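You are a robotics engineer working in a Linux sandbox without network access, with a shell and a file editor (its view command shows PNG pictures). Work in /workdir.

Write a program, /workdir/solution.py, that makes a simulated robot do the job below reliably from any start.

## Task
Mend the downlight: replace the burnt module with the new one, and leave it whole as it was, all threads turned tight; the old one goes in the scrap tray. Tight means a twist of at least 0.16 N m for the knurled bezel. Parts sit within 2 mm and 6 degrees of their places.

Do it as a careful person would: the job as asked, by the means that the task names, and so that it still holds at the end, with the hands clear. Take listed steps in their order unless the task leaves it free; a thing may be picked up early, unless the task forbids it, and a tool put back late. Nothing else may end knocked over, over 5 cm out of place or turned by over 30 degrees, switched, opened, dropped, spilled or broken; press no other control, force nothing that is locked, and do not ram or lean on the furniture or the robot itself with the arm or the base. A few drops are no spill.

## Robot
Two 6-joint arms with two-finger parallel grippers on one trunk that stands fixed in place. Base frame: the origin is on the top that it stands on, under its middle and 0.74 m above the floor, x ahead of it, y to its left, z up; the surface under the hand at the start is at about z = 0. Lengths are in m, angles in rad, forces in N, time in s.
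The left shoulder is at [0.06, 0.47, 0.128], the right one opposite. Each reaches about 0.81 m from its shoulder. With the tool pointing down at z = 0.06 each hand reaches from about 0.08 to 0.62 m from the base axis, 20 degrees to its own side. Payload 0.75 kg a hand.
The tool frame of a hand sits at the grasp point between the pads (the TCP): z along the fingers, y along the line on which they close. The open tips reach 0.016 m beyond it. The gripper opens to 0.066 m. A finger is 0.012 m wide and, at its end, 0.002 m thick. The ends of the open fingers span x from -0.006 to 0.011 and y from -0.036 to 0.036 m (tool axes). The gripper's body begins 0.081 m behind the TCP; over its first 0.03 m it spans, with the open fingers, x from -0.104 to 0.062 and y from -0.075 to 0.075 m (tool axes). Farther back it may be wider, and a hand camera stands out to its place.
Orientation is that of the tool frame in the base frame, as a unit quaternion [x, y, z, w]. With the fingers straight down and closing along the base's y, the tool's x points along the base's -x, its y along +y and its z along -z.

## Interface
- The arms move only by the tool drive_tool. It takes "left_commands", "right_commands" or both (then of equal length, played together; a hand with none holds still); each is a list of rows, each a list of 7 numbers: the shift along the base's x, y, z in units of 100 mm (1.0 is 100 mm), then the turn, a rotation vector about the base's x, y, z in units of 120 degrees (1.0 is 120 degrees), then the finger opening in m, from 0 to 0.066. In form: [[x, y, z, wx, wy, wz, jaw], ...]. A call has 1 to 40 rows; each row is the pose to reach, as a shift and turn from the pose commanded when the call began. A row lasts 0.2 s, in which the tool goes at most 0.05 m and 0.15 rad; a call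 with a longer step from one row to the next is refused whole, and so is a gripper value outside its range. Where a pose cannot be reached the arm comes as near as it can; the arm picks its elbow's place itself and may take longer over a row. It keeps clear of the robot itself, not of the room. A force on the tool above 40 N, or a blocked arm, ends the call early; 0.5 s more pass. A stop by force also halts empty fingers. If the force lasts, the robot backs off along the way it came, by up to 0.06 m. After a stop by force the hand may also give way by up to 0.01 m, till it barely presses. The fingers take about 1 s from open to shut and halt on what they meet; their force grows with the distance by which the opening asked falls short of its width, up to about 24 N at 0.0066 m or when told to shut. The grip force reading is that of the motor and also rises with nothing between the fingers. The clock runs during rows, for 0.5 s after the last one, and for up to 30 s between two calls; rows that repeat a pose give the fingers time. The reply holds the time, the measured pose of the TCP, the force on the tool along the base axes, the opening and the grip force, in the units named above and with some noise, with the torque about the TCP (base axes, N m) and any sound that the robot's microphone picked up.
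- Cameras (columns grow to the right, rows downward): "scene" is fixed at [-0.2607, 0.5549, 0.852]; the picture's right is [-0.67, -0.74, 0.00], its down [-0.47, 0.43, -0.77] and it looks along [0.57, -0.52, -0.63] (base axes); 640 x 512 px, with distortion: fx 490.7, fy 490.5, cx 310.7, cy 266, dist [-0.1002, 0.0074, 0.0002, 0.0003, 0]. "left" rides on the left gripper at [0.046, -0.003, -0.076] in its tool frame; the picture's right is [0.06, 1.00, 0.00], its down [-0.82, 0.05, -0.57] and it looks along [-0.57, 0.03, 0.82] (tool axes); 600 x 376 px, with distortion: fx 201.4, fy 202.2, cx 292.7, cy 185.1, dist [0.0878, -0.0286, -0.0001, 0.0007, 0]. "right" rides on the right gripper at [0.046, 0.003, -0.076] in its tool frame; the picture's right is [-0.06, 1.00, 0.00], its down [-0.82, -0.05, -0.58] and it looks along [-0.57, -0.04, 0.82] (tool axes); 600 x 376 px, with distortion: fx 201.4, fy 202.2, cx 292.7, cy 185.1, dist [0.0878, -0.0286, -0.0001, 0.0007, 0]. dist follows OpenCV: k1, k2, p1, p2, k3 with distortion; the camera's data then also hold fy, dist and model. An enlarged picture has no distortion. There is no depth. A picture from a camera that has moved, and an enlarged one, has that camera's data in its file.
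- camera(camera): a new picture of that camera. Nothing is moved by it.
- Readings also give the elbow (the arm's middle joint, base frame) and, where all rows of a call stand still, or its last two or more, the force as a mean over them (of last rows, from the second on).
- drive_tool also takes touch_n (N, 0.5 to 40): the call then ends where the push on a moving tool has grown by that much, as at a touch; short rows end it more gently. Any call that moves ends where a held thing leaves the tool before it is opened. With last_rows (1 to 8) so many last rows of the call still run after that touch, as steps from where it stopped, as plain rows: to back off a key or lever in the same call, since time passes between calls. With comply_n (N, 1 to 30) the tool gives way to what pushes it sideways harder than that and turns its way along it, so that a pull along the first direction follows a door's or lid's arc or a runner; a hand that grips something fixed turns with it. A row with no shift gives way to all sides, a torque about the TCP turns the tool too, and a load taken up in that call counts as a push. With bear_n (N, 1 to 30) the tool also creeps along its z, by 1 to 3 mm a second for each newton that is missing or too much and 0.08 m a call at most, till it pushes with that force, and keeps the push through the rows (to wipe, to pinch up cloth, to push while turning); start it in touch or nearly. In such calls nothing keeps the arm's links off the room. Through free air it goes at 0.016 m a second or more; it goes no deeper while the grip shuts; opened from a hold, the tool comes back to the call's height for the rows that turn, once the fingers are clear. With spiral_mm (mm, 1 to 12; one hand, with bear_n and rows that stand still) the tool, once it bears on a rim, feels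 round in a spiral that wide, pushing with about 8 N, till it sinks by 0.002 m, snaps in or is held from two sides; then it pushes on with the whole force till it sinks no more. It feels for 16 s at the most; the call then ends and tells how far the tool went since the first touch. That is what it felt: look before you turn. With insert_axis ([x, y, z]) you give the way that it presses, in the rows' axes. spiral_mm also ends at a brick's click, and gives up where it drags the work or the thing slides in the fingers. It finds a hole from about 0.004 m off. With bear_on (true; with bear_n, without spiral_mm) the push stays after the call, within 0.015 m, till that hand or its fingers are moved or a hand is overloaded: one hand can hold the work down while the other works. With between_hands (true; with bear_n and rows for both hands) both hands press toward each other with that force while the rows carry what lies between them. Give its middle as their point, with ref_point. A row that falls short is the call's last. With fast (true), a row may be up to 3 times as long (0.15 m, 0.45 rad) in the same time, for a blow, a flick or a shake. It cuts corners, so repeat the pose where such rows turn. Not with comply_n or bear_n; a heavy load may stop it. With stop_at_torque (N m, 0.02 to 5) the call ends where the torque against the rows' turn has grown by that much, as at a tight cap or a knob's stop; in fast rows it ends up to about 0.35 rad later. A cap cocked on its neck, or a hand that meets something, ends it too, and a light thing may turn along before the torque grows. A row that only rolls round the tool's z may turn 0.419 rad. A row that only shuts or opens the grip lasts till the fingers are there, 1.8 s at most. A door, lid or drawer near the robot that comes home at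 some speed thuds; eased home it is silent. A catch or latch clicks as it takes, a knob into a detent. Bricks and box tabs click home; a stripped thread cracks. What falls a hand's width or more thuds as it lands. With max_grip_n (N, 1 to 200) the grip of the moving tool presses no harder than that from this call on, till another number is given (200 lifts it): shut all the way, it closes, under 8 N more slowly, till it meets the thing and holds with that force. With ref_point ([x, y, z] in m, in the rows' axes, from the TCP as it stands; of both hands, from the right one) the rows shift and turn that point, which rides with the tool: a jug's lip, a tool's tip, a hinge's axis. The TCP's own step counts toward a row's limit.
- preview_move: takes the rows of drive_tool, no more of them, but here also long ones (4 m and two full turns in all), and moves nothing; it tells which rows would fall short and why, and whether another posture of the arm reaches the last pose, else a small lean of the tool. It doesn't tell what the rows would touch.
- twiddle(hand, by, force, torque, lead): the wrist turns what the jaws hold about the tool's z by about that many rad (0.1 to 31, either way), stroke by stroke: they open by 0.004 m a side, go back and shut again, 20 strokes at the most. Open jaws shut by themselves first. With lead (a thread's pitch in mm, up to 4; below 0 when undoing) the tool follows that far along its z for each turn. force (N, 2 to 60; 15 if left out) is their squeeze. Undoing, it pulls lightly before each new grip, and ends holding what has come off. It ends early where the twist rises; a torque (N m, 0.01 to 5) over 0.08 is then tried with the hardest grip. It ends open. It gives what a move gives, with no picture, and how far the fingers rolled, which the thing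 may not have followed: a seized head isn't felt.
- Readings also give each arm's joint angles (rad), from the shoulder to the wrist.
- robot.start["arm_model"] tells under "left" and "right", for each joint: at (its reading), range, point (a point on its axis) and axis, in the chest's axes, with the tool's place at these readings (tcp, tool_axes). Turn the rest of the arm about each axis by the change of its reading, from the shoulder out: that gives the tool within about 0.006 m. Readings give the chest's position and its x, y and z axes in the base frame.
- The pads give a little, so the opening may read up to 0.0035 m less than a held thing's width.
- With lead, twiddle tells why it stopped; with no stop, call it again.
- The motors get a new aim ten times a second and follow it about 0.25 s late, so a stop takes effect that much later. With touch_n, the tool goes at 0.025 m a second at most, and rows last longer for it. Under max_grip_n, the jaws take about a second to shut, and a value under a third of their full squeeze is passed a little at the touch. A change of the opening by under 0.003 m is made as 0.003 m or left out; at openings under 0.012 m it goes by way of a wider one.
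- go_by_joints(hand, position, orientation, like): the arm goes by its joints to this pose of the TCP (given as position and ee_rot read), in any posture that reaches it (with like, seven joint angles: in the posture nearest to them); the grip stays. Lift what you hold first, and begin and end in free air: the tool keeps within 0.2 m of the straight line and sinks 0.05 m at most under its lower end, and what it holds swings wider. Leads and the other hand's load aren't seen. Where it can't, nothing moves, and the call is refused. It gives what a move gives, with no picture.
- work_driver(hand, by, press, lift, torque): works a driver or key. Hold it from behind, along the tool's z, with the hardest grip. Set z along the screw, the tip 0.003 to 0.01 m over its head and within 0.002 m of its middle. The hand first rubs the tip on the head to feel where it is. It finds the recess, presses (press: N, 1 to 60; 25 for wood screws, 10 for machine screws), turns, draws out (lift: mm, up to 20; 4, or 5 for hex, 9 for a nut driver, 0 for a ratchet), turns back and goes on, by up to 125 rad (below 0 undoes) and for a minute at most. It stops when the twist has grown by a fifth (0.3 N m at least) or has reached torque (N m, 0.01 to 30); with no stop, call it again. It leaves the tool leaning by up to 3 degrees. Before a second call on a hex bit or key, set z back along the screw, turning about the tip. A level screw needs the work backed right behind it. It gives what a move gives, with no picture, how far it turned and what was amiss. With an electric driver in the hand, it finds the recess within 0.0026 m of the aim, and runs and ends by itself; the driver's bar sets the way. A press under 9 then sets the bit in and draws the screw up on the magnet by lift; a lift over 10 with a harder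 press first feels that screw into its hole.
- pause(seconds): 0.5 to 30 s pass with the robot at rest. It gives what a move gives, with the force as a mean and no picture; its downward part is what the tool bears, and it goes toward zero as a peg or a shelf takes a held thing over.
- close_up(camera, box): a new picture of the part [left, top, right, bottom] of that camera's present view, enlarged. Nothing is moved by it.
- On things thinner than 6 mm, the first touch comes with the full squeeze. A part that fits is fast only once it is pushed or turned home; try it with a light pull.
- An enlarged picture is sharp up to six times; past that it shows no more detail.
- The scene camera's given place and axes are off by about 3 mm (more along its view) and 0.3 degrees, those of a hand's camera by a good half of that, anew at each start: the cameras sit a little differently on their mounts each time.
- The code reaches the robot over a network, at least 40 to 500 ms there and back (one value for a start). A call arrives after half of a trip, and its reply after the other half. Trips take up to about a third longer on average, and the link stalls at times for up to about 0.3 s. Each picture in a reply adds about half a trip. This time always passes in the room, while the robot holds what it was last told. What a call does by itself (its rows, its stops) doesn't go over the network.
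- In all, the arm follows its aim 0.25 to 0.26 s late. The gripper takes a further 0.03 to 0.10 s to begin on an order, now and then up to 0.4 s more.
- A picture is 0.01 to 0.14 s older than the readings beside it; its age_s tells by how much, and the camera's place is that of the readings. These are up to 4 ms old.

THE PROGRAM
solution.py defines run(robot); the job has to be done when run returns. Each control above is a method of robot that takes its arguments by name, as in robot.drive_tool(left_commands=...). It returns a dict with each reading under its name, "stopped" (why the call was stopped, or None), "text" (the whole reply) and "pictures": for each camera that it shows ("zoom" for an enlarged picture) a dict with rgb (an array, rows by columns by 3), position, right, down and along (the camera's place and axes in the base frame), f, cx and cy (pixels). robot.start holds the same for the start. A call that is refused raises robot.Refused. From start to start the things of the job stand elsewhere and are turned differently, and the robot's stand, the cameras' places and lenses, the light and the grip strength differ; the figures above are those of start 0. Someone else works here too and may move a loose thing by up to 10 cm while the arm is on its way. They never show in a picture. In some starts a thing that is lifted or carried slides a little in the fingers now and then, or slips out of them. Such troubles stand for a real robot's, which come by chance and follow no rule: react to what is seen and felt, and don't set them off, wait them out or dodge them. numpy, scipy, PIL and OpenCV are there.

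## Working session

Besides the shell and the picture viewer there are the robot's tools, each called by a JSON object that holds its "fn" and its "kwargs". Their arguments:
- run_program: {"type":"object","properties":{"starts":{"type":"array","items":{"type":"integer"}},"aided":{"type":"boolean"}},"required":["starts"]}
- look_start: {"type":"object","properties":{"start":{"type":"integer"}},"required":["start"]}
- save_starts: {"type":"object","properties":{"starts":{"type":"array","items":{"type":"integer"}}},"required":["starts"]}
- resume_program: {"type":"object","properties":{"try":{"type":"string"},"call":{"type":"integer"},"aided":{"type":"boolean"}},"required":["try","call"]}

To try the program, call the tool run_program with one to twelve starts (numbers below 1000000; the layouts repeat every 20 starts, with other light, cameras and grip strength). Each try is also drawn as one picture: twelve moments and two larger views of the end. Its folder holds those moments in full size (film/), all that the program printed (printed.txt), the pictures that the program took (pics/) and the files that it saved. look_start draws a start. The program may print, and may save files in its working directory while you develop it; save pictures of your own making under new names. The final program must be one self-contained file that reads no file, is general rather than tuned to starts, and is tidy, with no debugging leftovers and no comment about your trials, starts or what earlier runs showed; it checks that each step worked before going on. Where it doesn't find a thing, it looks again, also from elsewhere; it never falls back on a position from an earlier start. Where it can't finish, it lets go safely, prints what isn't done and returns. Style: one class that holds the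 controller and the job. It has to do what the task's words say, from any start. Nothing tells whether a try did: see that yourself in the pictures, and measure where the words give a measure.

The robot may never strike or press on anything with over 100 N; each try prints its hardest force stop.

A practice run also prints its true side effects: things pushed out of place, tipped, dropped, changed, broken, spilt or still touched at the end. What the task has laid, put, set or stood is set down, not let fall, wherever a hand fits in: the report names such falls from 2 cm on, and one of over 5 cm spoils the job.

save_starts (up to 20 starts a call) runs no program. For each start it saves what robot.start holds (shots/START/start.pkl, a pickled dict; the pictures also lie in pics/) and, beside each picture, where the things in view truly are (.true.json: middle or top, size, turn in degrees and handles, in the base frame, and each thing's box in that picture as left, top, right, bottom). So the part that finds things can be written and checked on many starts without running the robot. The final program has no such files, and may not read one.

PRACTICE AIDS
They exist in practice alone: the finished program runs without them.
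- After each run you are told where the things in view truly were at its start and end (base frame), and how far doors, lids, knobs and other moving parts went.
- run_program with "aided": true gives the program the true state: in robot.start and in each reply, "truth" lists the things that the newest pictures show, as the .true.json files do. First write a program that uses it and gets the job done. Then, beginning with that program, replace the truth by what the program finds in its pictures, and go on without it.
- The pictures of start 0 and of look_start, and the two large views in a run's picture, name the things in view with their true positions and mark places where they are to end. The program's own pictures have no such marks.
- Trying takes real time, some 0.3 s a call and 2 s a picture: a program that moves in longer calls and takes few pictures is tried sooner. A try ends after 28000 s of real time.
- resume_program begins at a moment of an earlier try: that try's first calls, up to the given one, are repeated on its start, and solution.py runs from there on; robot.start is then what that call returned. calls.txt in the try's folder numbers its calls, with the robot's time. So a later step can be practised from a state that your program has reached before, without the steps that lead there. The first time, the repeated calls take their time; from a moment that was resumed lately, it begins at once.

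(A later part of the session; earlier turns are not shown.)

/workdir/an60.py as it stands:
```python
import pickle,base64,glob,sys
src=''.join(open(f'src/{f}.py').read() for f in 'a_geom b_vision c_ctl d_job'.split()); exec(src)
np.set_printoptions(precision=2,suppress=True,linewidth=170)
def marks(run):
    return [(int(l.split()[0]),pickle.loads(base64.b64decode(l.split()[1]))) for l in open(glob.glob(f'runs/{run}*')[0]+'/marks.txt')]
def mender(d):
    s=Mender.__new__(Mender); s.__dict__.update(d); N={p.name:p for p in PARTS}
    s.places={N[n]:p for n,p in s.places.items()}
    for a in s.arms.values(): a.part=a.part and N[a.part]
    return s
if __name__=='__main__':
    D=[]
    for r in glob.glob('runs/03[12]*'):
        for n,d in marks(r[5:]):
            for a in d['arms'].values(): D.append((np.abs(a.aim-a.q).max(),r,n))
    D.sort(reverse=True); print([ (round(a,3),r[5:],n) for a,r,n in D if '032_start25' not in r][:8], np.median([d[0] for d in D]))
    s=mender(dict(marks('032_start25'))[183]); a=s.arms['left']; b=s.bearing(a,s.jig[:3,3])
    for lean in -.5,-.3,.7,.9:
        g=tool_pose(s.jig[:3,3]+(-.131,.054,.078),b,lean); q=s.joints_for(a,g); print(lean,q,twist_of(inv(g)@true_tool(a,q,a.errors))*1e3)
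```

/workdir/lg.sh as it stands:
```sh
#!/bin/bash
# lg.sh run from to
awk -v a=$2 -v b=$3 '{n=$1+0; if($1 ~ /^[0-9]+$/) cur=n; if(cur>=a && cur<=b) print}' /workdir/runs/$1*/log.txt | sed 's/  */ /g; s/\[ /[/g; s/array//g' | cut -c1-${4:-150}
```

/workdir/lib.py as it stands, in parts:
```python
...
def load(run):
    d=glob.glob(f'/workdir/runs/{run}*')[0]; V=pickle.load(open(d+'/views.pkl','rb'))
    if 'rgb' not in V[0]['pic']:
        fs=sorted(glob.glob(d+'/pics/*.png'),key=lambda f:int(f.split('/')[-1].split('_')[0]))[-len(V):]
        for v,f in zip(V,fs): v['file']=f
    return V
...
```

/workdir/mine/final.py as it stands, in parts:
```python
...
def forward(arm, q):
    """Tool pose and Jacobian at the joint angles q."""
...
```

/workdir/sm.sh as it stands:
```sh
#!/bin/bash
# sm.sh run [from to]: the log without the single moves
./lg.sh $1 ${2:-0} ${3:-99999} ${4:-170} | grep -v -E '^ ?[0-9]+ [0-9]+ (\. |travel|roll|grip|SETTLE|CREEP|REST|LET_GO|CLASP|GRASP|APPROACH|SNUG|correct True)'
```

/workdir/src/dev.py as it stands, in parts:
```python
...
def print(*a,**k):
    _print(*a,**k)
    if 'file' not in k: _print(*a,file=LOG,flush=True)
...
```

```bash
cd /workdir; ./sm.sh 036_start32 90 545 | cut -c1-175 | grep -v "REVIEW\|FIND" | head -130
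```

```text
 90 152 inspect bezel at [-0.22 -0.3 108.45] tilt 1.1 yaw 179.8 d [-0.13 -0.34 -0.14] 1.1
 90 152 ==== step {'burn': [357, 7, 68, 0], 'refl': [357, 7, 80, 0], 'lens': [357, 7, 91, 0], 'new ': [136, -57, 8, 0]}
FAULT edge bezel [-15. -11. 148.]
Trouble: dropped.
 93 156 ==== recover {'burn': [357, 7, 68, 0], 'refl': [357, 7, 80, 0], 'lens': [357, 7, 91, 0], 'new ': [136, -57, 8, 0]}
103 168 sight left [357.33 6.67 0. ] ['burn', 'refl', 'lens', 'refl', 'beze'] share 0.90 score 197 reflector with its lens at [-0.15 0.35 71.11] tilt 0.4 yaw 0.0
103 168 ==== step {'burn': [357, 7, 68, 0], 'new ': [136, -57, 8, 0], 'refl': [357, 7, 80, 0], 'lens': [357, 7, 91, 0]}
103 168 scan scene bezel
105 168 sight scene [275. -137.5 0. ] ['beze'] share 0.85 score 127 bezel at [273.06 -139.38 0.8 ] tilt 89.9 yaw 40.2
105 168 ==== step {'burn': [357, 7, 68, 0], 'new ': [136, -57, 8, 0], 'refl': [357, 7, 80, 0], 'lens': [357, 7, 91, 0], 'beze': [273, -139, 29, 90]}
105 168 TAKE lens
107 173 sight left [357.18 7.01 84.27] ['burn', 'refl', 'lens', 'refl'] share 0.90 score 198 reflector with its lens at [0. 0.34 70.83] tilt 0.4 yaw 0.0
124 191 inspect reflector with its lens at [1.27 0.25 88.3 ] tilt 0.7 yaw 0.1 d [0.75 0.08 0.54] 0.2
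124 191 ==== step {'burn': [357, 7, 68, 0], 'new ': [136, -57, 8, 0], 'beze': [273, -139, 29, 90]}
125 191 SET_DOWN left [240. 70. 0.]
128 196 inspect reflector with its lens at [240.71 71.7 14.11] tilt 0.2 yaw -8.1 d [0.28 1.63 -0.94] 0.2
139 207 sight left [240.11 70.64 13.54] ['refl', 'lens', 'refl'] share 0.89 score 195 reflector with its lens at [239.99 70.97 0.17] tilt 0.3 yaw 180.0
139 207 ==== step {'burn': [357, 7, 68, 0], 'new ': [136, -57, 8, 0], 'beze': [273, -139, 29, 90], 'refl': [240, 71, 9, 0], 'lens': [240, 71, 20, 0]}
139 207 TAKE burnt module
142 212 sight left [357.33 6.67 67.5 ] ['burn'] share 0.86 score 142 burnt module at [0.43 0.23 59.97] tilt 0.1 yaw -180.0
155 225 inspect burnt module at [-0.4 -1.58 82.11] tilt 0.6 yaw -179.7 d [-0.37 -0.01 0.35] 0.2
155 225 ==== step {'new ': [136, -57, 8, 0], 'beze': [273, -139, 29, 90], 'refl': [240, 71, 9, 0], 'lens': [240, 71, 20, 0]}
FAULT tumble burnt module [-81. 88. 102.]
Trouble: the left arm does not get where it is sent.
157 230 ==== recover {'new ': [136, -57, 8, 0], 'beze': [273, -139, 29, 90], 'refl': [240, 71, 9, 0], 'lens': [240, 71, 20, 0]}
158 232 UNLOAD left
Trouble: the left arm does not get where it is sent.
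159 233 ==== recover {'new ': [136, -57, 8, 0], 'beze': [273, -139, 29, 90], 'refl': [240, 71, 9, 0], 'lens': [240, 71, 20, 0]}
160 234 UNLOAD left
184 258 sight left [357.33 6.67 0. ] ['burn'] None
186 262 sight left [357.33 6.67 0. ] ['burn'] None
188 268 sight left [357.33 6.67 0. ] ['burn'] None
188 268 ==== step {'new ': [136, -57, 8, 0], 'beze': [273, -139, 29, 90], 'refl': [240, 71, 9, 0], 'lens': [240, 71, 20, 0]}
188 268 scan scene burnt module
190 268 sight scene [284.62 110.77 0. ] ['burn'] share 0.72 score 103 burnt module at [280.87 106.54 -1.24] tilt 0.3 yaw -0.0
190 268 ==== step {'new ': [136, -57, 8, 0], 'beze': [273, -139, 29, 90], 'refl': [240, 71, 9, 0], 'lens': [240, 71, 20, 0], 'burn': [281, 107, 8, 0]}
190 268 TAKE burnt module
192 274 sight left [280.87 106.54 7.59] ['burn'] share 0.86 score 143 burnt module at [277.4 106.75 -0.37] tilt 0.2 yaw 0.0
203 285 inspect burnt module at [278.39 105.92 13.22] tilt 0.7 yaw -0.1 d [1.48 -0.62 0.26] 0.1
203 285 ==== step {'new ': [136, -57, 8, 0], 'beze': [273, -139, 29, 90], 'refl': [240, 71, 9, 0], 'lens': [240, 71, 20, 0]}
203 285 SCRAP left
206 290 inspect burnt module at [343.63 289.83 64.98] tilt 1.5 yaw 66.6 d [-0.47 0.45 -0.39] 0.3
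207 290 locate scrap tray [342. 292.] 0
207 290 SET_DOWN left [342. 292. 4.]
209 295 inspect burnt module at [340.27 293.06 17.75] tilt 0.3 yaw 67.1 d [0.6 0.34 -0.32] 0.1
219 304 sight left [340.92 292.29 11.65] ['burn'] share 0.72 score 102 burnt module at [340.43 292.68 3.39] tilt 0.2 yaw 120.0
219 304 ==== step {'new ': [136, -57, 8, 0], 'beze': [273, -139, 29, 90], 'refl': [240, 71, 9, 0], 'lens': [240, 71, 20, 0], 'burn': [340, 293, 11, 0]}
219 304 TAKE new module
222 310 sight left [136.32 -56.9 7.51] ['new '] share 0.84 score 150 new module at [132.88 -57.52 0.31] tilt 0.1 yaw -130.0
232 320 inspect new module at [134.29 -58.31 11.83] tilt 0.1 yaw -129.5 d [1.46 -0.38 0.82] 0.1
232 320 ==== step {'beze': [273, -139, 29, 90], 'refl': [240, 71, 9, 0], 'lens': [240, 71, 20, 0], 'burn': [340, 293, 11, 0]}
232 320 SEAT left
235 325 inspect new module at [0.66 -0.6 87.33] tilt 1.1 yaw -89.2 d [0.43 0.63 -0.17] 0.0
253 343 sight left [357.33 6.67 0. ] ['new '] share 0.79 score 133 new module at [-0.02 0.11 59.77] tilt 0.2 yaw 90.8
253 343 ==== step {'beze': [273, -139, 29, 90], 'refl': [240, 71, 9, 0], 'lens': [240, 71, 20, 0], 'burn': [340, 293, 11, 0], 'new ': [357, 7, 67, 0]}
253 343 TAKE reflector
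255 345 sight left [240.01 70.96 13. ] ['refl', 'lens', 'refl'] share 0.84 score 177 reflector with its lens at [235.48 70.23 0.11] tilt 0.4 yaw 0.0
267 358 inspect reflector with its lens at [237.09 70.8 12.15] tilt 1.3 yaw 0.2 d [1.53 -0.16 0.34] 0.3
267 358 ==== step {'beze': [273, -139, 29, 90], 'burn': [340, 293, 11, 0], 'new ': [357, 7, 67, 0]}
267 358 SEAT left
270 362 inspect reflector with its lens at [2.37 -0.82 87.25] tilt 0.5 yaw 9.3 d [0.57 0.3 -0.59] 0.2
284 376 sight left [357.33 6.67 0. ] ['new ', 'refl', 'lens', 'refl'] share 0.97 score 223 reflector with its lens at [0.37 0.55 71.01] tilt 0.3 yaw 0.0
284 376 ==== step {'beze': [273, -139, 29, 90], 'burn': [340, 293, 11, 0], 'new ': [357, 7, 67, 0], 'refl': [358, 7, 80, 0], 'lens': [358, 7, 91, 0]}
284 376 TAKE bezel
287 384 sight right [273.06 -139.38 28.75] ['beze'] share 0.88 score 134 bezel at [280.82 -137.02 3.35] tilt 88.2 yaw 58.5
300 398 inspect bezel at [279.4 -139.3 11.06] tilt 88.2 yaw 55.6 d [-0.38 -0.6 -0.23] 1.5
300 398 ==== step {'burn': [340, 293, 11, 0], 'new ': [357, 7, 67, 0], 'refl': [358, 7, 80, 0], 'lens': [358, 7, 91, 0]}
301 398 SET_DOWN right [180. -70. 0.]
315 413 sight right [180.72 -70.35 29.26] ['beze'] share 0.90 score 139 bezel at [182.12 -70.39 0.07] tilt 88.6 yaw 74.3
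315 413 ==== step {'burn': [340, 293, 11, 0], 'new ': [357, 7, 67, 0], 'refl': [358, 7, 80, 0], 'lens': [358, 7, 91, 0], 'beze': [182, -70, 29, 90]}
315 413 TAKE bezel
320 427 sight left [182.13 -70.37 28.7 ] ['beze'] share 0.76 score 105 bezel at [174.7 -70.71 -0.48] tilt 90.6 yaw -107.3
333 440 inspect bezel at [184.94 -47.37 4.91] tilt 74.8 yaw 71.9 d [9.19 22.83 -0.9 ] 15.3
Trouble: the bezel is not in the hand as it should be.
333 440 ==== recover {'burn': [340, 293, 11, 0], 'new ': [357, 7, 67, 0], 'refl': [358, 7, 80, 0], 'lens': [358, 7, 91, 0]}
334 442 UNLOAD left
360 476 sight left [357.33 6.67 0. ] ['new ', 'refl', 'lens', 'refl', 'beze'] share 0.95 score 214 reflector with its lens at [0.24 0.7 71.06] tilt 0.2 yaw 0.0
360 476 ==== step {'burn': [340, 293, 11, 0], 'new ': [357, 7, 67, 0], 'refl': [358, 7, 80, 0], 'lens': [358, 7, 91, 0]}
360 476 scan scene bezel
362 476 sight scene [135. 208.08 0. ] ['beze'] None
363 476 sight scene [89.29 135.71 0. ] ['beze'] None
364 476 sight scene [187.73 297.27 0. ] ['beze'] None
364 476 scan left bezel
366 476 sight left [331.67 -105.83 0. ] ['beze'] None
367 476 sight left [252.5 -247.5 0. ] ['beze'] None
368 476 sight left [400. 35. 0.] ['beze'] None
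368 476 scan right bezel
370 476 sight right [343.33 -103.12 0. ] ['beze'] None
371 476 sight right [400. -37.5 0. ] ['beze'] None
372 476 sight right [391.67 -343.33 0. ] ['beze'] None
374 494 sight left [357.33 6.67 0. ] ['new ', 'refl', 'lens', 'refl', 'beze'] share 0.96 score 220 reflector with its lens at [0.33 0.76 70.69] tilt 0.2 yaw -180.0
376 500 scan scene bezel
378 500 sight scene [135.67 209. 0. ] ['beze'] None
379 500 sight scene [88.57 134.29 0. ] ['beze'] None
380 500 sight scene [202.66 323.28 0. ] ['beze'] None
381 509 scan left bezel
383 509 sight left [130. 223.62 0. ] ['beze'] share 0.87 score 133 bezel at [131.76 220.57 -1.08] tilt 0.9 yaw 180.0
383 509 ==== step {'burn': [340, 293, 11, 0], 'new ': [357, 7, 67, 0], 'refl': [358, 7, 80, 0], 'lens': [358, 7, 90, 0], 'beze': [132, 221, 26, 1]}
383 509 TAKE bezel
386 513 sight left [131.76 220.57 26.19] ['beze'] share 0.99 score 162 bezel at [131.74 220.54 0.01] tilt 0.3 yaw 0.0
398 525 inspect bezel at [131.8 219.24 12.82] tilt 0.8 yaw 0.0 d [0.37 -0.85 1.02] 0.1
398 525 ==== step {'burn': [340, 293, 11, 0], 'new ': [357, 7, 67, 0], 'refl': [358, 7, 80, 0], 'lens': [358, 7, 90, 0]}
398 525 SEAT left
401 531 inspect bezel at [3.13 0.44 87.28] tilt 12.8 yaw 16.7 d [-1.63 3.31 1.74] 11.9
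404 534 inspect bezel at [1.63 1.58 106.39] tilt 1.2 yaw 16.7 d [0.25 0.42 -0.76] 0.1
436 565 sight left [357.33 6.67 0. ] ['new ', 'refl', 'lens', 'refl', 'beze'] share 0.85 score 127 bezel at [0.11 0.01 53.23] tilt 0.3 yaw -180.0
436 565 ==== step {'burn': [340, 293, 11, 0], 'new ': [357, 7, 67, 0], 'refl': [358, 7, 80, 0], 'lens': [358, 7, 90, 0], 'beze': [357, 7, 79, 0]}
436 565 TIGHTEN
Trouble: the left arm does not get where it is sent.
438 570 ==== recover {'burn': [340, 293, 11, 0], 'new ': [357, 7, 67, 0], 'refl': [358, 7, 80, 0], 'lens': [358, 7, 90, 0], 'beze': [357, 7, 79, 0]}
442 576 sight left [357.33 6.67 0. ] ['new ', 'refl', 'lens', 'refl', 'beze'] share 0.87 score 132 bezel at [-0.01 0.25 53.16] tilt 0.3 yaw -180.0
442 576 ==== step {'burn': [340, 293, 11, 0], 'new ': [357, 7, 67, 0], 'refl': [358, 7, 80, 0], 'lens': [358, 7, 90, 0], 'beze': [357, 7, 79, 0]}
442 576 TIGHTEN
459 606 inspect bezel at [0.11 -0.5 51.82] tilt 0.4 yaw -0.0 d [0.11 -0.5 -0.31] 0.4
473 629 inspect bezel at [0.15 -0.05 50.62] tilt 0.4 yaw -0.5 d [0.15 -0.05 -0.2 ] 0.4
Trouble: the left arm does not get where it is sent.
475 633 ==== recover {'burn': [340, 293, 11, 0], 'new ': [357, 7, 67, 0], 'refl': [358, 7, 80, 0], 'lens': [358, 7, 90, 0], 'beze': [357, 7, 77, 0]}
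Trouble: the left arm does not get where it is sent.
477 642 ==== recover {'burn': [340, 293, 11, 0], 'new ': [357, 7, 67, 0], 'refl': [358, 7, 80, 0], 'lens': [358, 7, 90, 0], 'beze': [357, 7, 77, 0]}
480 644 sight left [357.33 6.67 0. ] ['new ', 'refl', 'lens', 'refl', 'beze'] share 0.87 score 132 bezel at [-0.05 0.28 50.44] tilt 0.3 yaw 0.0
480 644 ==== step {'burn': [340, 293, 11, 0], 'new ': [357, 7, 67, 0], 'refl': [358, 7, 80, 0], 'lens': [358, 7, 90, 0], 'beze': [357, 7, 76, 0]}
480 644 TIGHTEN
Trouble: the left arm does not get where it is sent.
482 649 ==== recover {'burn': [340, 293, 11, 0], 'new ': [357, 7, 67, 0], 'refl': [358, 7, 80, 0], 'lens': [358, 7, 90, 0], 'beze': [357, 7, 76, 0]}
486 656 sight left [357.33 6.67 0. ] ['new ', 'refl', 'lens', 'refl', 'beze'] share 0.85 score 128 bezel at [-0.03 0.26 50.41] tilt 0.4 yaw 0.0
486 656 ==== step {'burn': [340, 293, 11, 0], 'new ': [357, 7, 67, 0], 'refl': [358, 7, 80, 0], 'lens': [358, 7, 90, 0], 'beze': [357, 7, 76, 0]}
486 656 TIGHTEN
Trouble: the left arm does not get where it is sent.
487 659 ==== recover {'burn': [340, 293, 11, 0], 'new ': [357, 7, 67, 0], 'refl': [358, 7, 80, 0], 'lens': [358, 7, 90, 0], 'beze': [357, 7, 76, 0]}
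490 663 sight left [357.33 6.67 0. ] ['new ', 'refl', 'lens', 'refl', 'beze'] share 0.85 score 128 bezel at [-0.14 0.46 50.32] tilt 0.4 yaw -180.0
```

View /workdir/runs/036_start32/film.png

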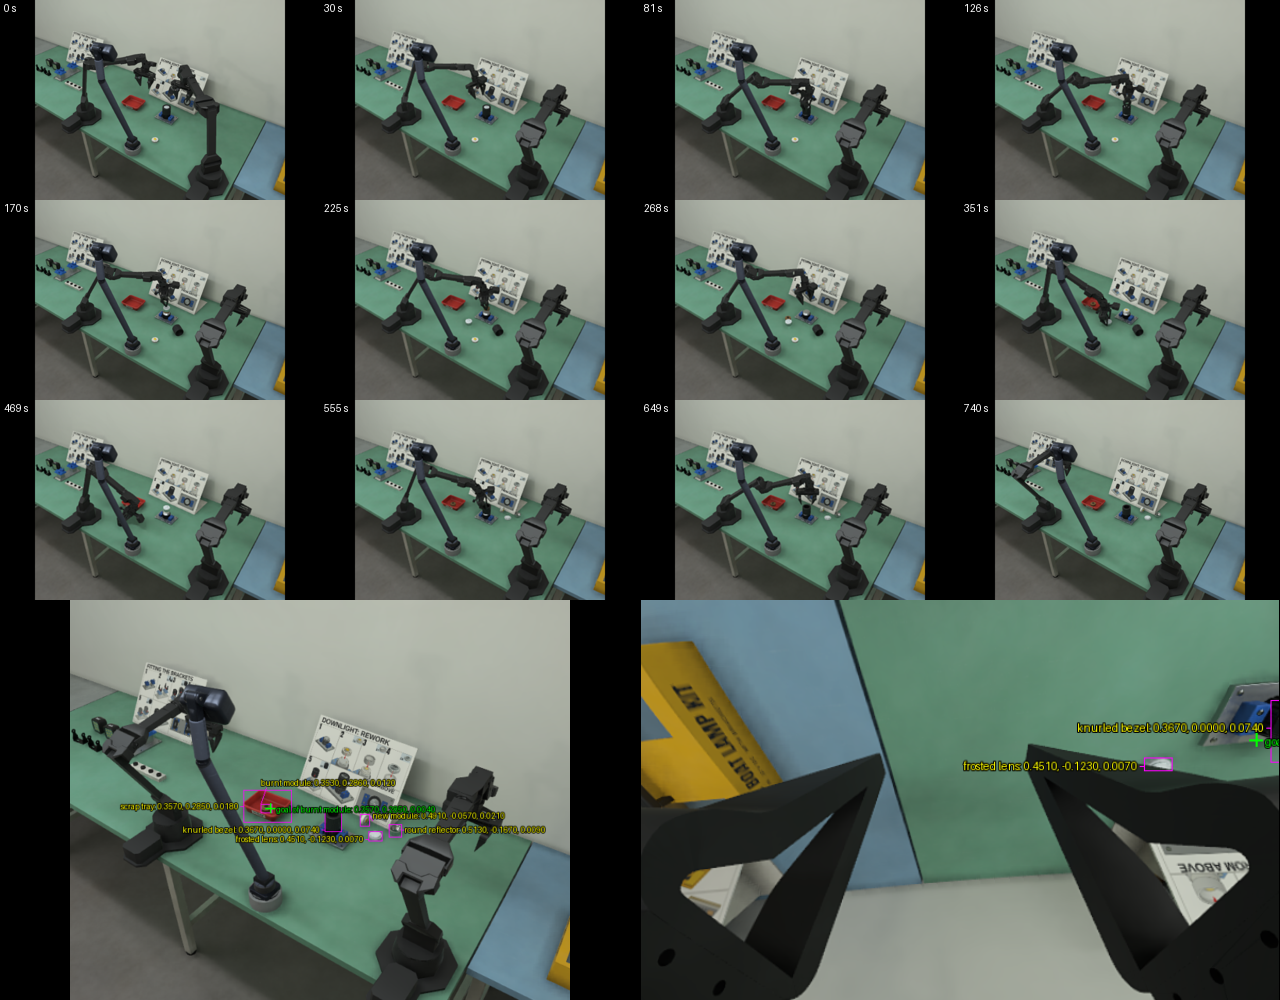

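```bash
cd /workdir; cat > jq.py <<'E'
import sys,glob,pickle,numpy as np
np.set_printoptions(precision=2,suppress=True,linewidth=170)
L=pickle.load(open(glob.glob('runs/'+sys.argv[1]+'*')[0]+'/log.pkl','rb')); side=sys.argv[2]
for n in range(int(sys.argv[3]),int(sys.argv[4])+1):
    c,a,r=L[n-1]
    if side+'_commands' in a and (len(sys.argv)<6 or len(a[side+'_commands'])>2): print(n,r['clock'],len(a[side+'_commands']),np.array(r[side+'_joint angles'])[[0,1,3,4,5,6]],r[side+'_position'],r[side+'_contact_force'],(r.get('stopped') or '')[:40])
E
python jq.py 036_start32 left 150 222 x; echo; python jq.py 036_start32 left 315 490 x;  ./lg.sh 036_start32 398 404 200
```

```text
156 228.4 9 [ 1.   -0.04  2.31  0.19 -0.   -0.18] [0.2927, 0.1073, 0.107] [1.3, -2.9, -1.0] 
165 240.4 9 [ 1.18  0.52  1.36  0.1   1.05 -0.13] [0.2449, -0.0269, 0.0773] [-1.3, 3.6, -0.8] 
183 258.5 5 [ 0.96  0.56  1.04  0.04  1.33 -0.06] [0.3692, 0.013, 0.1486] [-3.3, 4.1, -0.6] 
185 262.5 10 [ 1.05  0.67  0.87 -0.19  1.5   0.82] [0.3665, 0.0076, 0.1428] [-2.5, 4.9, -2.0] 
187 268.3 20 [ 0.87  0.65  0.9   0.28  1.47 -0.94] [0.3722, 0.0114, 0.1482] [-2.5, 5.0, -1.4] 
191 274.1 6 [ 0.86  0.19  1.83  0.26  1.   -1.02] [0.2929, 0.1299, 0.086] [1.7, -1.9, -0.1] 
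205 289.6 12 [ 0.55 -0.07  2.17  0.    0.81 -0.03] [0.3531, 0.2909, 0.0861] [2.5, -2.0, -2.2] 
208 294.6 3 [ 0.54  0.02  2.25  0.03  0.65 -0.05] [0.3493, 0.2944, 0.0387] [-0.9, -0.3, 1.1] 
221 309.6 14 [ 1.29  0.52  1.38  0.21  1.1  -0.73] [0.1645, -0.0357, 0.0679] [-0.5, 3.7, 1.5] 

318 425.6 29 [ 0.99  0.35  1.97  1.47  0.72 -1.99] [0.2133, -0.0041, 0.0759] [-1.4, 1.6, 1.5] 
321 428.7 3 [ 1.1   0.45  1.77  1.44  0.69 -1.92] [0.1933, -0.0635, 0.0834] [-2.2, 3.2, 1.1] 
340 455.3 30 [ 1.24  0.21  1.86 -0.04  1.67 -0.06] [0.1544, 0.2146, 0.1] [-0.2, 0.4, 0.3] 
359 476.0 11 [ 0.96  0.58  1.06  0.03  1.3  -0.07] [0.3716, 0.0111, 0.1284] [-2.8, 4.6, -1.5] 
376 500.2 17 [ 0.03 -0.43  1.79  0.02  1.79  0.01] [0.2788, 0.4592, 0.2893] [1.1, -0.7, -1.2] 
381 508.8 12 [ 1.11 -0.07  1.59  0.03  1.78 -0.12] [0.1904, 0.1931, 0.2514] [-0.7, 3.9, -2.1] 
384 512.1 6 [ 1.19 -0.55  2.26  0.06  1.21 -0.14] [0.1376, 0.2472, 0.179] [1.1, -1.9, 0.8] 
385 513.4 3 [ 1.19 -0.43  2.46  0.06  0.91 -0.14] [0.1402, 0.2455, 0.0984] [-0.1, -0.5, 0.7] 
400 531.3 17 [ 0.96  0.59  1.02  0.04  1.32 -0.07] [0.3726, 0.0091, 0.1326] [-2.7, 4.9, -1.5] 
403 534.1 3 [ 0.96  0.43  1.3   0.05  1.01 -0.07] [0.3705, 0.0123, 0.1457] [2.8, -4.3, -1.7] 
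437 567.8 3 [ 0.97  0.91  0.41  0.03  1.85 -0.05] [0.3713, 0.0074, 0.1394] [-2.2, 4.7, -1.2] 
438 569.6 8 [ 0.98  1.01  0.25 -0.02  1.96  1.25] [0.3708, 0.0087, 0.1295] [0.8, -2.2, -1.3] 
441 576.1 15 [ 0.96  0.58  1.01  0.07  1.36 -0.07] [0.367, 0.0107, 0.1466] [2.3, -5.1, 0.2] 
443 578.6 3 [ 0.97  0.91  0.4   0.02  1.84 -0.04] [0.3721, 0.0048, 0.1436] [-2.9, 4.5, -2.0] 
444 581.1 8 [ 1.    0.99  0.24 -0.05  1.95  2.8 ] [0.3711, 0.0053, 0.1405] [-0.1, 1.3, -0.2] 
456 602.0 28 [ 0.97  0.88  0.62  0.04  1.7  -2.85] [0.3696, 0.0085, 0.0943] [1.2, -1.5, 2.3] 
458 605.8 8 [ 0.95  0.85  0.72  0.09  1.61 -0.03] [0.3668, 0.0064, 0.0835] [5.1, -6.7, 0.4] 
461 609.8 8 [ 0.99  0.95  0.32 -0.04  1.92  2.78] [0.3729, 0.01, 0.1447] [2.3, -1.7, -0.2] 
470 624.8 28 [ 0.97  0.88  0.62  0.03  1.7  -2.85] [0.3696, 0.0083, 0.0938] [2.6, -2.8, 5.0] 
472 628.8 8 [ 0.95  0.84  0.73  0.09  1.61 -0.04] [0.3669, 0.0073, 0.0863] [3.7, -5.9, 1.4] 
475 633.1 8 [ 0.99  0.97  0.26 -0.04  1.94  2.78] [0.3734, 0.0087, 0.1469] [-1.0, 2.3, 0.4] 
477 641.5 29 [ 0.96  0.67  0.84  0.05  1.51 -0.05] [0.3723, 0.0075, 0.1484] [4.6, -6.3, 1.8] 
481 647.0 3 [ 0.97  0.85  0.52  0.02  1.79 -0.05] [0.3703, 0.0097, 0.1378] [-4.1, 5.3, -1.4] 
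482 648.8 8 [ 0.98  0.99  0.26 -0.02  1.97  1.61] [0.3704, 0.0113, 0.1379] [-1.3, 2.2, -0.2] 
485 656.1 19 [ 0.95  0.6   0.95  0.08  1.4  -0.07] [0.3674, 0.0068, 0.1517] [3.9, -5.8, 1.2] 
487 659.3 3 [ 0.97  0.98  0.26  0.03  1.92 -0.03] [0.3751, 0.0027, 0.1431] [-0.6, 2.7, -0.1] 
489 662.6 3 [ 0.97  0.56  1.02  0.03  1.32 -0.05] [0.3712, 0.0081, 0.1512] [3.0, -5.4, 0.4] 
398 525 inspect bezel at [131.8 219.24 12.82] tilt 0.8 yaw 0.0 d [0.37 -0.85 1.02] 0.1
398 525 ==== step {'burn': [340, 293, 11, 0], 'new ': [357, 7, 67, 0], 'refl': [358, 7, 80, 0], 'lens': [358, 7, 90, 0]}
398 525 SEAT left
399 527 travel err [-0.2 -1.4 -0.2] l [-226.7 211.9 47.2] tilt [0.3 -0.7] q6 0.14 F [0.0, -0.1, -2.6] M [-0.03, -0.05, -0.04] w 0.0554
400 531 travel err [4.9 -3. -23.7] l [3.6 -2.5 118.3] tilt [0.6 -0.7] q6 0.07 F [-2.7, 4.9, -1.5] M [0.0, -0.01, 0.01] w 0.0552
401 531 inspect bezel at [3.13 0.44 87.28] tilt 12.8 yaw 16.7 d [-1.63 3.31 1.74] 11.9
402 533 travel err [0.2 -0.7 -0.3] l [4.1 -2.6 126.4] tilt [6.5 -10.9] q6 0.07 F [-1.2, 1.9, -1.8] M [0.04, 0.01, -0.04] w 0.0552
403 534 travel err [1.5 0.9 -7.2] l [2.1 -1.1 133.8] tilt [0.4 -1.1] q6 0.07 F [2.8, -4.3, -1.7] M [0.09, -0.03, -0.03] w 0.0552
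404 534 inspect bezel at [1.63 1.58 106.39] tilt 1.2 yaw 16.7 d [0.25 0.42 -0.76] 0.1
404 534 CREEP left 
```

```bash
cd /workdir; python - <<'E'
import pickle,numpy as np
np.set_printoptions(precision=3,suppress=True,linewidth=170)
import glob
d=pickle.load(open(glob.glob('shots/*/start.pkl')[0],'rb'))
for k,v in d['arm_model']['left'].items(): print(k,np.array(v).tolist())
print(d['arm_model']['right']['range'])
E
```

```text
at [0.94056, 0.50684, 0.0, 0.77737, -0.00035, 1.88216, 0.93218]
range [[-3.05433, 3.05433], [-1.81514, 1.22173], [0.0, 0.0], [0.03491, 3.10669], [-3.05433, 3.05433], [-1.8326, 2.19911], [-3.05433, 3.05433]]
point [[0.06, 0.47, -0.048], [0.06, 0.47, 0.0], [0.06, 0.47, 0.0], [0.1765, 0.3103, 0.2334], [0.2896, 0.1553, 0.29], [0.3461, 0.0778, 0.3182], [0.3446, 0.08, 0.2135]]
axis [[0.0, 0.0, -1.0], [0.8078, 0.5894, 0.0], [0.0, 0.0, 0.0], [0.8078, 0.5894, 0.0], [-0.5654, 0.7749, -0.2827], [0.8078, 0.5895, 0.0003], [0.0144, -0.0203, 0.9997]]
slides [False, False, False, False, False, False, False]
tcp [0.3433, 0.0819, 0.1185]
tool_axes [[-0.9999, 0.0073, 0.0137], [0.0076, 0.9998, 0.0202], [-0.0136, 0.0203, -0.9997]]
[[-3.05433, 3.05433], [-1.81514, 1.22173], [0.0, 0.0], [0.03491, 3.10669], [-3.05433, 3.05433], [-1.8326, 2.19911], [-3.05433, 3.05433]]
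```

```bash
cd /workdir; cat > an66.py <<'E'
from an60 import *
X=[];Y=[];R=[]
for r in sorted(glob.glob('runs/035*')):
    for n,d in marks(r[5:]):
        for a in d['arms'].values():
            p,J=forward(a,a.q)
            X.append(np.r_[J[2],a.q]); Y.append(a.aim-a.q-a.slack); R.append((r[5:],a.side,n,a.part,(forward(a,a.aim)[0]-p)[:3,3]*1e3))
X=np.array(X);Y=np.array(Y)
np.set_printoptions(precision=3)
print(Y.mean(0),Y.std(0),np.abs(Y).max(0))
for j in range(6):
    A=np.c_[X[:,j],np.ones(len(X))]; c=np.linalg.lstsq(A,Y[:,j],rcond=None)[0]; print(j,c,(A@c-Y[:,j]).std(), X[:,j].min(),X[:,j].max())
for x,y,r in list(zip(X,Y,R)):
    if r[0] in('035_start72',) and r[1]=='left' or r[0]=='035_start61' and r[1]=='right': print(r[0],r[2],x[6:].round(2),y,r[4].round(1))
E
python an66.py; grep -h "travel err" runs/035*/log.txt | sed 's/.*err \[//; s/\].*//' | awk '{print $3}' | sort -n | awk '{a[NR]=$1} END{print a[1],a[5],a[int(NR*.05)],a[int(NR*.5)],a[int(NR*.95)],a[NR-5],a[NR]}'
```

```text
[-0.002 -0.008 -0.008  0.001 -0.004 -0.002] [0.007 0.012 0.009 0.004 0.009 0.009] [0.019 0.041 0.048 0.02  0.025 0.026]
0 [ 0.    -0.002] 0.006905194487714839 -0.0 -0.0
1 [0.073 0.016] 0.006970937927779765 -0.5699429460053843 -0.15831673481971018
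2 [0.064 0.011] 0.00886001866340288 -0.35153028497487065 -0.10484428773110244
3 [-0.013  0.001] 0.0038586102002801785 -0.08648397333703034 0.08848820280658791
4 [-0.073 -0.005] 0.008587445233756721 -0.05862743177265313 0.12768734689823177
5 [109.958  -0.002] 0.009048549609515967 -2.4386729355890292e-05 3.208282052870326e-05
035_start61 0 [ 0.49 -0.    1.51  0.    1.66  0.49] [ 0.001 -0.011 -0.014 -0.001  0.007  0.001] [-0.2 -0.1  8. ]
035_start61 3 [ 0.49 -0.    1.51 -0.    1.66  0.49] [ 0.    -0.011 -0.015  0.     0.009  0.002] [-0.6 -0.2  8.1]
035_start61 4 [ 0.49 -0.    1.51 -0.    1.66  0.49] [ 0.    -0.011 -0.015  0.     0.009  0.002] [-0.6 -0.2  8.1]
035_start61 6 [ 0.49 -0.    1.51 -0.    1.66  0.49] [ 0.    -0.011 -0.015  0.     0.009  0.002] [-0.6 -0.2  8.1]
035_start61 20 [ 0.8   0.31  1.47  0.    1.37 -0.05] [ 0.001 -0.018 -0.018  0.005  0.006 -0.007] [ 1.5  0.4 15.4]
035_start61 67 [ 0.8   0.31  1.44  0.01  1.39 -0.01] [ 0.    -0.018 -0.023 -0.     0.014 -0.006] [ 3.7  1.4 22.2]
035_start61 90 [ 0.8   0.13  1.69  0.01  1.07 -0.07] [ 0.004 -0.017 -0.02  -0.007  0.005  0.01 ] [ 4.4  3.  21.6]
035_start61 106 [ 1.11  0.14  1.91 -0.    0.83 -0.05] [ 0.001 -0.017 -0.021  0.003  0.011 -0.001] [ 1.1  8.1 20.2]
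035_start61 121 [ 0.8   0.18  1.76  0.    0.97 -0.06] [-0.003 -0.021 -0.015 -0.001  0.001  0.003] [ 6.6  2.5 18.8]
035_start61 134 [ 0.6  -0.12  2.32  0.01  0.71 -0.08] [ 0.    -0.014 -0.008 -0.002  0.002  0.003] [ 4.8  4.8 12.5]
035_start61 148 [ 0.81  0.18  1.79 -0.01  0.92 -0.05] [ 0.002 -0.022 -0.015  0.001  0.005  0.002] [-0.7  3.7 16.1]
035_start61 164 [ 1.2   0.45  1.52 -0.01  0.91 -0.04] [ 0.001 -0.026 -0.014  0.     0.006  0.003] [ 3.   6.5 25.9]
035_start61 181 [ 0.   -0.5   1.88  0.    1.73 -0.06] [-0.001 -0.01  -0.006 -0.001  0.003  0.006] [ 0.9 -1.9  4.3]
035_start61 199 [ 0.   -0.49  1.88  0.    1.73 -0.06] [ 0.    -0.011 -0.004  0.001  0.003  0.004] [ 0.6 -1.3  4. ]
035_start61 216 [ 0.78  0.09  2.2   0.33  0.78 -1.42] [ 0.005 -0.017 -0.017 -0.007  0.007  0.015] [ 3.   2.1 10.7]
035_start61 236 [ 0.8   0.13  1.72  0.    1.04 -0.06] [ 0.    -0.02  -0.01   0.     0.004  0.003] [ 3.5  0.7 19.2]
035_start61 247 [ 0.6  -0.06  2.38  0.    0.56 -0.05] [ 0.004 -0.016 -0.014 -0.002  0.011  0.001] [1.2 3.5 9.2]
035_start61 266 [ 0.81  0.13  1.72 -0.    1.04 -0.05] [-0.001 -0.016 -0.014 -0.003  0.005  0.004] [ 1.8  3.6 18.8]
035_start61 280 [ 1.1   0.2   1.94  0.01  0.75 -0.07] [ 0.003 -0.018 -0.013 -0.005  0.     0.009] [ 5.3  7.2 18.4]
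035_start61 311 [ 0.8   0.14  1.71  0.    1.04 -0.07] [ 0.005 -0.012 -0.021 -0.001  0.007  0.009] [ 4.3  4.3 10.3]
035_start61 368 [0.8  0.3  1.47 0.01 1.35 0.01] [-0.004 -0.031 -0.012  0.     0.015  0.019] [ 3.7 -2.3 24.4]
035_start72 0 [-0.88  0.19  1.26 -0.    1.71 -0.88] [ 0.    -0.012 -0.011 -0.     0.003  0.   ] [-0.1  0.2  8. ]
035_start72 3 [-0.89  0.19  1.27  0.    1.71 -0.88] [ 0.001 -0.011 -0.014 -0.004  0.007  0.001] [-0.5  0.3  8.5]
035_start72 4 [-0.89  0.19  1.27  0.    1.71 -0.88] [ 0.001 -0.011 -0.014 -0.004  0.007  0.001] [-0.5  0.3  8.5]
035_start72 6 [-0.89  0.19  1.27  0.    1.71 -0.88] [ 0.001 -0.011 -0.014 -0.004  0.007  0.001] [-0.5  0.3  8.5]
035_start72 20 [-0.97  0.88  0.43 -0.03  1.86  0.04] [ 0.004 -0.014 -0.011  0.003 -0.005  0.004] [ 0.2 -1.1 14.1]
035_start72 70 [-0.97  0.85  0.51 -0.03  1.81 -0.02] [ 0.    -0.003 -0.039 -0.     0.016  0.008] [-0.7 -3.6 10. ]
035_start72 94 [-0.96  0.56  1.04 -0.04  1.34  0.05] [ 0.003 -0.025 -0.014  0.001  0.002  0.002] [ 0.5 -2.5 25.9]
035_start72 111 [-1.08  0.18  1.85 -0.05  0.9   0.06] [ 0.004 -0.014 -0.01   0.003 -0.001  0.008] [ 6.4 -3.8 16. ]
035_start72 126 [-0.97  0.58  1.12 -0.03  1.24  0.05] [ 0.    -0.022 -0.006 -0.    -0.002  0.004] [ 0.6 -3.5 20.5]
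035_start72 140 [-1.19  0.47  1.45 -0.03  1.    0.06] [ 0.002 -0.022 -0.011  0.004  0.     0.002] [ 6.  -4.8 22.8]
035_start72 156 [-0.97  0.59  1.14 -0.04  1.22  0.05] [-0.002 -0.021 -0.017  0.006  0.002 -0.009] [ 5.1 -2.9 25.5]
035_start72 171 [-0.53 -0.01  2.18 -0.04  0.79  0.06] [-0.001 -0.009 -0.011 -0.002  0.     0.008] [ 5.6 -4.9 12. ]
035_start72 185 [-1.35  0.57  1.41 -0.17  0.98  0.57] [ 0.003 -0.024 -0.015  0.004  0.001  0.009] [ 3.7 -4.5 20.1]
035_start72 208 [-0.97  0.55  1.05 -0.03  1.32  0.05] [ 0.002 -0.014 -0.019 -0.002  0.003  0.003] [ 0.9 -4.7 11.5]
035_start72 222 [-1.19  0.52  1.49 -0.03  0.92  0.05] [ 0.004 -0.02  -0.017  0.004  0.007  0.002] [ 2.7 -8.1 23.5]
035_start72 240 [-0.97  0.55  1.05 -0.03  1.33  0.05] [ 0.001 -0.016 -0.013  0.002 -0.001 -0.002] [ 5.3 -1.  10.4]
035_start72 254 [-1.08  0.25  1.86 -0.04  0.83  0.07] [ 0.002 -0.019 -0.009 -0.001 -0.001  0.005] [ 3.5 -7.1 18. ]
035_start72 291 [-0.97  0.55  1.05 -0.04  1.32  0.05] [ 0.001 -0.013 -0.018 -0.     0.006 -0.002] [ 4.4 -1.2 10.6]
035_start72 341 [-0.97  0.85  0.51 -0.03  1.8   0.01] [-0.001 -0.018 -0.026  0.002  0.02   0.011] [-2.7 -1.5 14.6]
-14.5 -9.3 -3.9 0.1 6.6 40.6 47.6
```

```bash
cd /workdir; for r in 33 74 77 76 35; do echo == $r; grep -B4 "does not get where\|force on the tool" runs/036_start$r/log.txt | sed 's/  */ /g; s/\[ /[/g' | cut -c1-150 | grep -v "^--" | head -50; done
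```

```text
== 33
289 366 . 8.0 r [-64.3 -118.5 68. ] tilt [23.8 37.1] q6 -0.18 F [0.4, 0.3, -2.8] M [0.04, -0.06, 0.02] w 0.0589
290 367 . 8.0 r [-64.1 -119.7 76.4] tilt [23.9 37.7] q6 -0.12 F [1.5, 3.0, -0.8] M [-0.04, 0.02, -0.01] w 0.0589
291 368 . 8.0 r [-64.3 -122. 84.2] tilt [24. 37.2] q6 -0.07 F [0.2, -0.4, -2.3] M [0.06, -0.06, 0.03] w 0.0589
292 369 . 3.3 r [-64.9 -118.7 87.6] tilt [23.6 37.6] q6 0.04 F [0.8, 0.0, -2.7] M [0.01, -0.02, 0.01] w 0.0589
Trouble: the right arm does not get where it is sent.
== 74
519 718 ==== step {'burn': [360, 283, 13, 0], 'new ': [367, -1, 67, 0], 'refl': [367, -2, 80, 0], 'lens': [367, -2, 90, 0], 'beze': [367, -2, 79, 0]}
519 718 TIGHTEN
519 718 CLASP left 0.05299162982752267 -2.8
520 721 travel err [-0.8 -1.8 4.7] l [-0.7 -2. 124.7] tilt [0.5 -0.7] q6 -0.03 F [-3.9, 6.8, -1.3] M [0.04, -0.04, -0.06] w 0.0661
Trouble: the left arm does not get where it is sent.
585 831 LET_GO left
585 831 CREEP left 0.008
586 833 . 8.0 l [1.5 1.7 86.8] tilt [-2. 2.7] q6 -0.01 F [-4.7, 8.0, -1.3] M [-0.03, -0.02, 0.01] w 0.0661
587 834 . 8.0 l [1.1 1.9 94.5] tilt [-2.2 2.7] q6 -0.01 F [-3.0, 6.7, -1.3] M [-0.01, -0.05, 0.03] w 0.0661
Trouble: the left arm does not get where it is sent.
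== 77
475 606 travel err [-2. 25.2 -9.2] l [-182.5 -96.4 46. ] tilt [32.5 21.4] q6 1.29 F [-0.8, -0.6, 0.3] M [0.0, -0.03, 0.02] w 0.062
476 608 travel err [0.3 10.9 -4. ] l [-180.1 -111.6 51. ] tilt [32.9 17.1] q6 1.24 F [-0.1, -4.8, -0.6] M [0.01, -0.01, 0.01] w 0.062
477 608 correct True share 0.88 [0.06 -0.01 -0.08 -0.2 0. 0.06]
477 608 sight left [218.05 -49.04 6.63] ['lens'] share 0.88 score 116 lens at [215.43 -47.07 -0.54] tilt 179.6 yaw -180.0
Trouble: the left arm does not get where it is sent.
== 76
135 198 ==== recover {'burn': [363, 5, 68, 0], 'new ': [445, 63, 8, 2], 'beze': [240, 59, 26, 0]}
136 200 LET_GO left
137 201 grip l [-14.3 94.6 100.3] tilt [25. -38.] q6 2.21 F [-0.1, -1.4, -0.5] M [0.04, -0.01, 0.05] w 0.0587
137 201 CREEP left 0.008
Trouble: the left arm does not get where it is sent.
451 556 ==== step {'burn': [351, 290, 12, 0], 'new ': [362, 5, 68, 0], 'refl': [362, 5, 80, 0], 'lens': [362, 5, 91, 0], 'beze': [363, 5, 79, 0]}
451 556 TIGHTEN
451 556 CLASP left 0.05355384289138364 -2.8
452 558 travel err [1.1 -1.7 4.6] l [1.2 -1.8 125.2] tilt [0.4 -0.6] q6 0.01 F [-3.7, 5.7, -1.5] M [-0.06, -0.01, 0.05] w 0.0656
Trouble: the left arm does not get where it is sent.
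453 560 ==== recover {'burn': [351, 290, 12, 0], 'new ': [362, 5, 68, 0], 'refl': [362, 5, 80, 0], 'lens': [362, 5, 91, 0], 'beze': [363, 5, 79, 0]}
454 562 REVIEW
454 562 REST right
455 563 >> ['stops so far: 1, the hardest at 40 N', 'stopped in row 3 (left hand): the force on the tool passed its limit at 40 N (the readings are fr
Trouble: stopped in row 3 (left hand): the force on the tool passed its limit at 40 N (the readings are from after the stop); the commanded pose is no
480 590 ==== step {'burn': [351, 290, 12, 0], 'new ': [362, 5, 68, 0], 'refl': [362, 5, 80, 0], 'lens': [362, 5, 91, 0], 'beze': [363, 7, 80, 4]}
480 590 UNSCREW
480 590 CLASP left 0.0485 2.8
481 598 >> ['stops so far: 1, the hardest at 40 N']
Trouble: the left arm does not get where it is sent.
484 601 CLASP left 0.0485 2.8
485 604 >> ['stops so far: 1, the hardest at 40 N']
485 604 travel err [-0.7 0.2 3.8] l [-0.7 0.1 119.3] tilt [0.2 -0.6] q6 0.01 F [-3.1, 5.1, -0.7] M [0.0, 0.03, 0.06] w 0.0656
486 606 >> ['stops so far: 1, the hardest at 40 N']
Trouble: the left arm does not get where it is sent.
510 648 >> ['stops so far: 1, the hardest at 40 N']
510 648 . 3.1 l [0.1 0.6 81.9] tilt [-0. -0.1] q6 2.81 F [-2.5, 4.7, -1.2] M [-0.01, -0.02, -0.01] w 0.066
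511 650 >> ['stops so far: 1, the hardest at 40 N']
511 650 grip l [0.5 0.5 81.9] tilt [0.1 -0.3] q6 2.81 F [1.1, -0.1, 1.9] M [0.13, 0.01, -0.03] w 0.0557
512 652 >> ['stops so far: 2, the hardest at 41 N', 'stopped in row 11 (left hand): the force on the tool passed its limit at 41 N (the readings are f
Trouble: stopped in row 11 (left hand): the force on the tool passed its limit at 41 N (the readings are from after the stop); the commanded pose is n
520 663 CLASP left 0.053262600660717835 -2.8
521 666 >> ['stops so far: 2, the hardest at 41 N']
521 666 travel err [0.7 -1.4 3.5] l [0.8 -1.6 123.8] tilt [0.3 -1. ] q6 0.02 F [-3.7, 5.2, -0.2] M [0.04, -0.02, 0.07] w 0.066
522 668 >> ['stops so far: 2, the hardest at 41 N']
Trouble: the left arm does not get where it is sent.
525 676 ==== step {'burn': [351, 290, 12, 0], 'new ': [362, 5, 68, 0], 'refl': [362, 5, 80, 0], 'lens': [362, 5, 91, 0], 'beze': [363, 6, 79, 0]}
525 676 TIGHTEN
525 676 CLASP left 0.05305099721030457 -2.8
526 679 >> ['stops so far: 2, the hardest at 41 N']
Trouble: the left arm does not get where it is sent.
529 682 CLASP left 0.05284451469410407 -2.8
530 684 >> ['stops so far: 2, the hardest at 41 N']
530 684 travel err [-0.3 -0.5 3.4] l [-0.2 -0.7 123.2] tilt [0.5 -0.6] q6 0.00 F [-4.2, 6.0, -0.5] M [0.0, 0.02, 0.01] w 0.066
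531 687 >> ['stops so far: 2, the hardest at 41 N']
Trouble: the left arm does not get where it is sent.
== 35
1393 1886 TAKE reflector
1393 1886 REST right
1394 1890 travel err [0.2 -0.4 0.8] r [-35.8 -474.4 260.8] tilt [0.2 0. ] q6 -0.02 F [-2.0, 0.6, -1.9] M [-0.02, 0.03, 0.02] w 0.0592
1394 1890 APPROACH left reflector 
Trouble: the left arm does not get where it is sent.
1432 1951 REST right
1433 1958 travel err [-0.5 -0.6 -0.6] r [-36.4 -474.6 259.4] tilt [0.3 -0.2] q6 -0.01 F [-1.9, 1.5, -2.3] M [-0.03, 0.0, -0.04] w 0.0592
1433 1958 APPROACH left reflector 
1434 1965 travel err [-5.1 21.2 0.8] l [68.3 40.3 70.3] tilt [-17.3 5. ] q6 2.11 F [-2.8, 1.8, 0.3] M [0.0, -0.01, 0.04] w 0.0616
Trouble: the left arm does not get where it is sent.
1460 1990 travel err [-18.1 19.8 -30.1] l [44.6 50.9 47.5] tilt [-23.7 10. ] q6 2.20 F [-0.6, 0.2, 0.8] M [0.07, 0.0, -0.02] w 0.0616
1460 1990 REVIEW
1460 1990 REST right
1461 1991 travel err [-5.4 2.8 -13.7] l [39.4 53.1 111.8] tilt [-22.6 7.2] q6 2.16 F [1.0, -1.2, -2.3] M [-1.04, -0.78, 0.44] w 0.0656
Trouble: the left arm does not get where it is sent.
1466 2001 TAKE reflector
1466 2001 REST right
1466 2001 APPROACH left reflector 
1467 2007 travel err [-35.5 46.1 -44.7] l [36.4 67.6 25.9] tilt [-24.5 16.4] q6 2.17 F [4.9, -7.9, 8.6] M [-0.38, -0.21, 0.16] w 0.0624
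Trouble: the left arm does not get where it is sent.
1475 2016 travel err [-15.3 18.2 -27.6] l [42.7 59.3 55.6] tilt [-23.7 12.5] q6 2.20 F [-3.8, 3.8, 0.1] M [0.03, -0.01, 0.01] w 0.0616
1475 2016 REVIEW
1475 2016 REST right
1476 2018 travel err [-4.6 2.9 -16.6] l [38.4 61.7 110.4] tilt [-22.3 9.9] q6 2.18 F [0.8, -2.0, -3.8] M [-1.2, -0.93, 0.43] w 0.0656
Trouble: the left arm does not get where it is sent.
1488 2035 ==== step {'beze': [200, 99, 26, 0], 'burn': [292, 292, 11, 0], 'lens': [180, 1, 7, 0], 'new ': [306, 4, 68, 0], 'refl': [427, 327, 22, 137]
1488 2035 TAKE reflector
1488 2035 REST right
1488 2035 APPROACH left reflector 
Trouble: the left arm does not get where it is sent.
```

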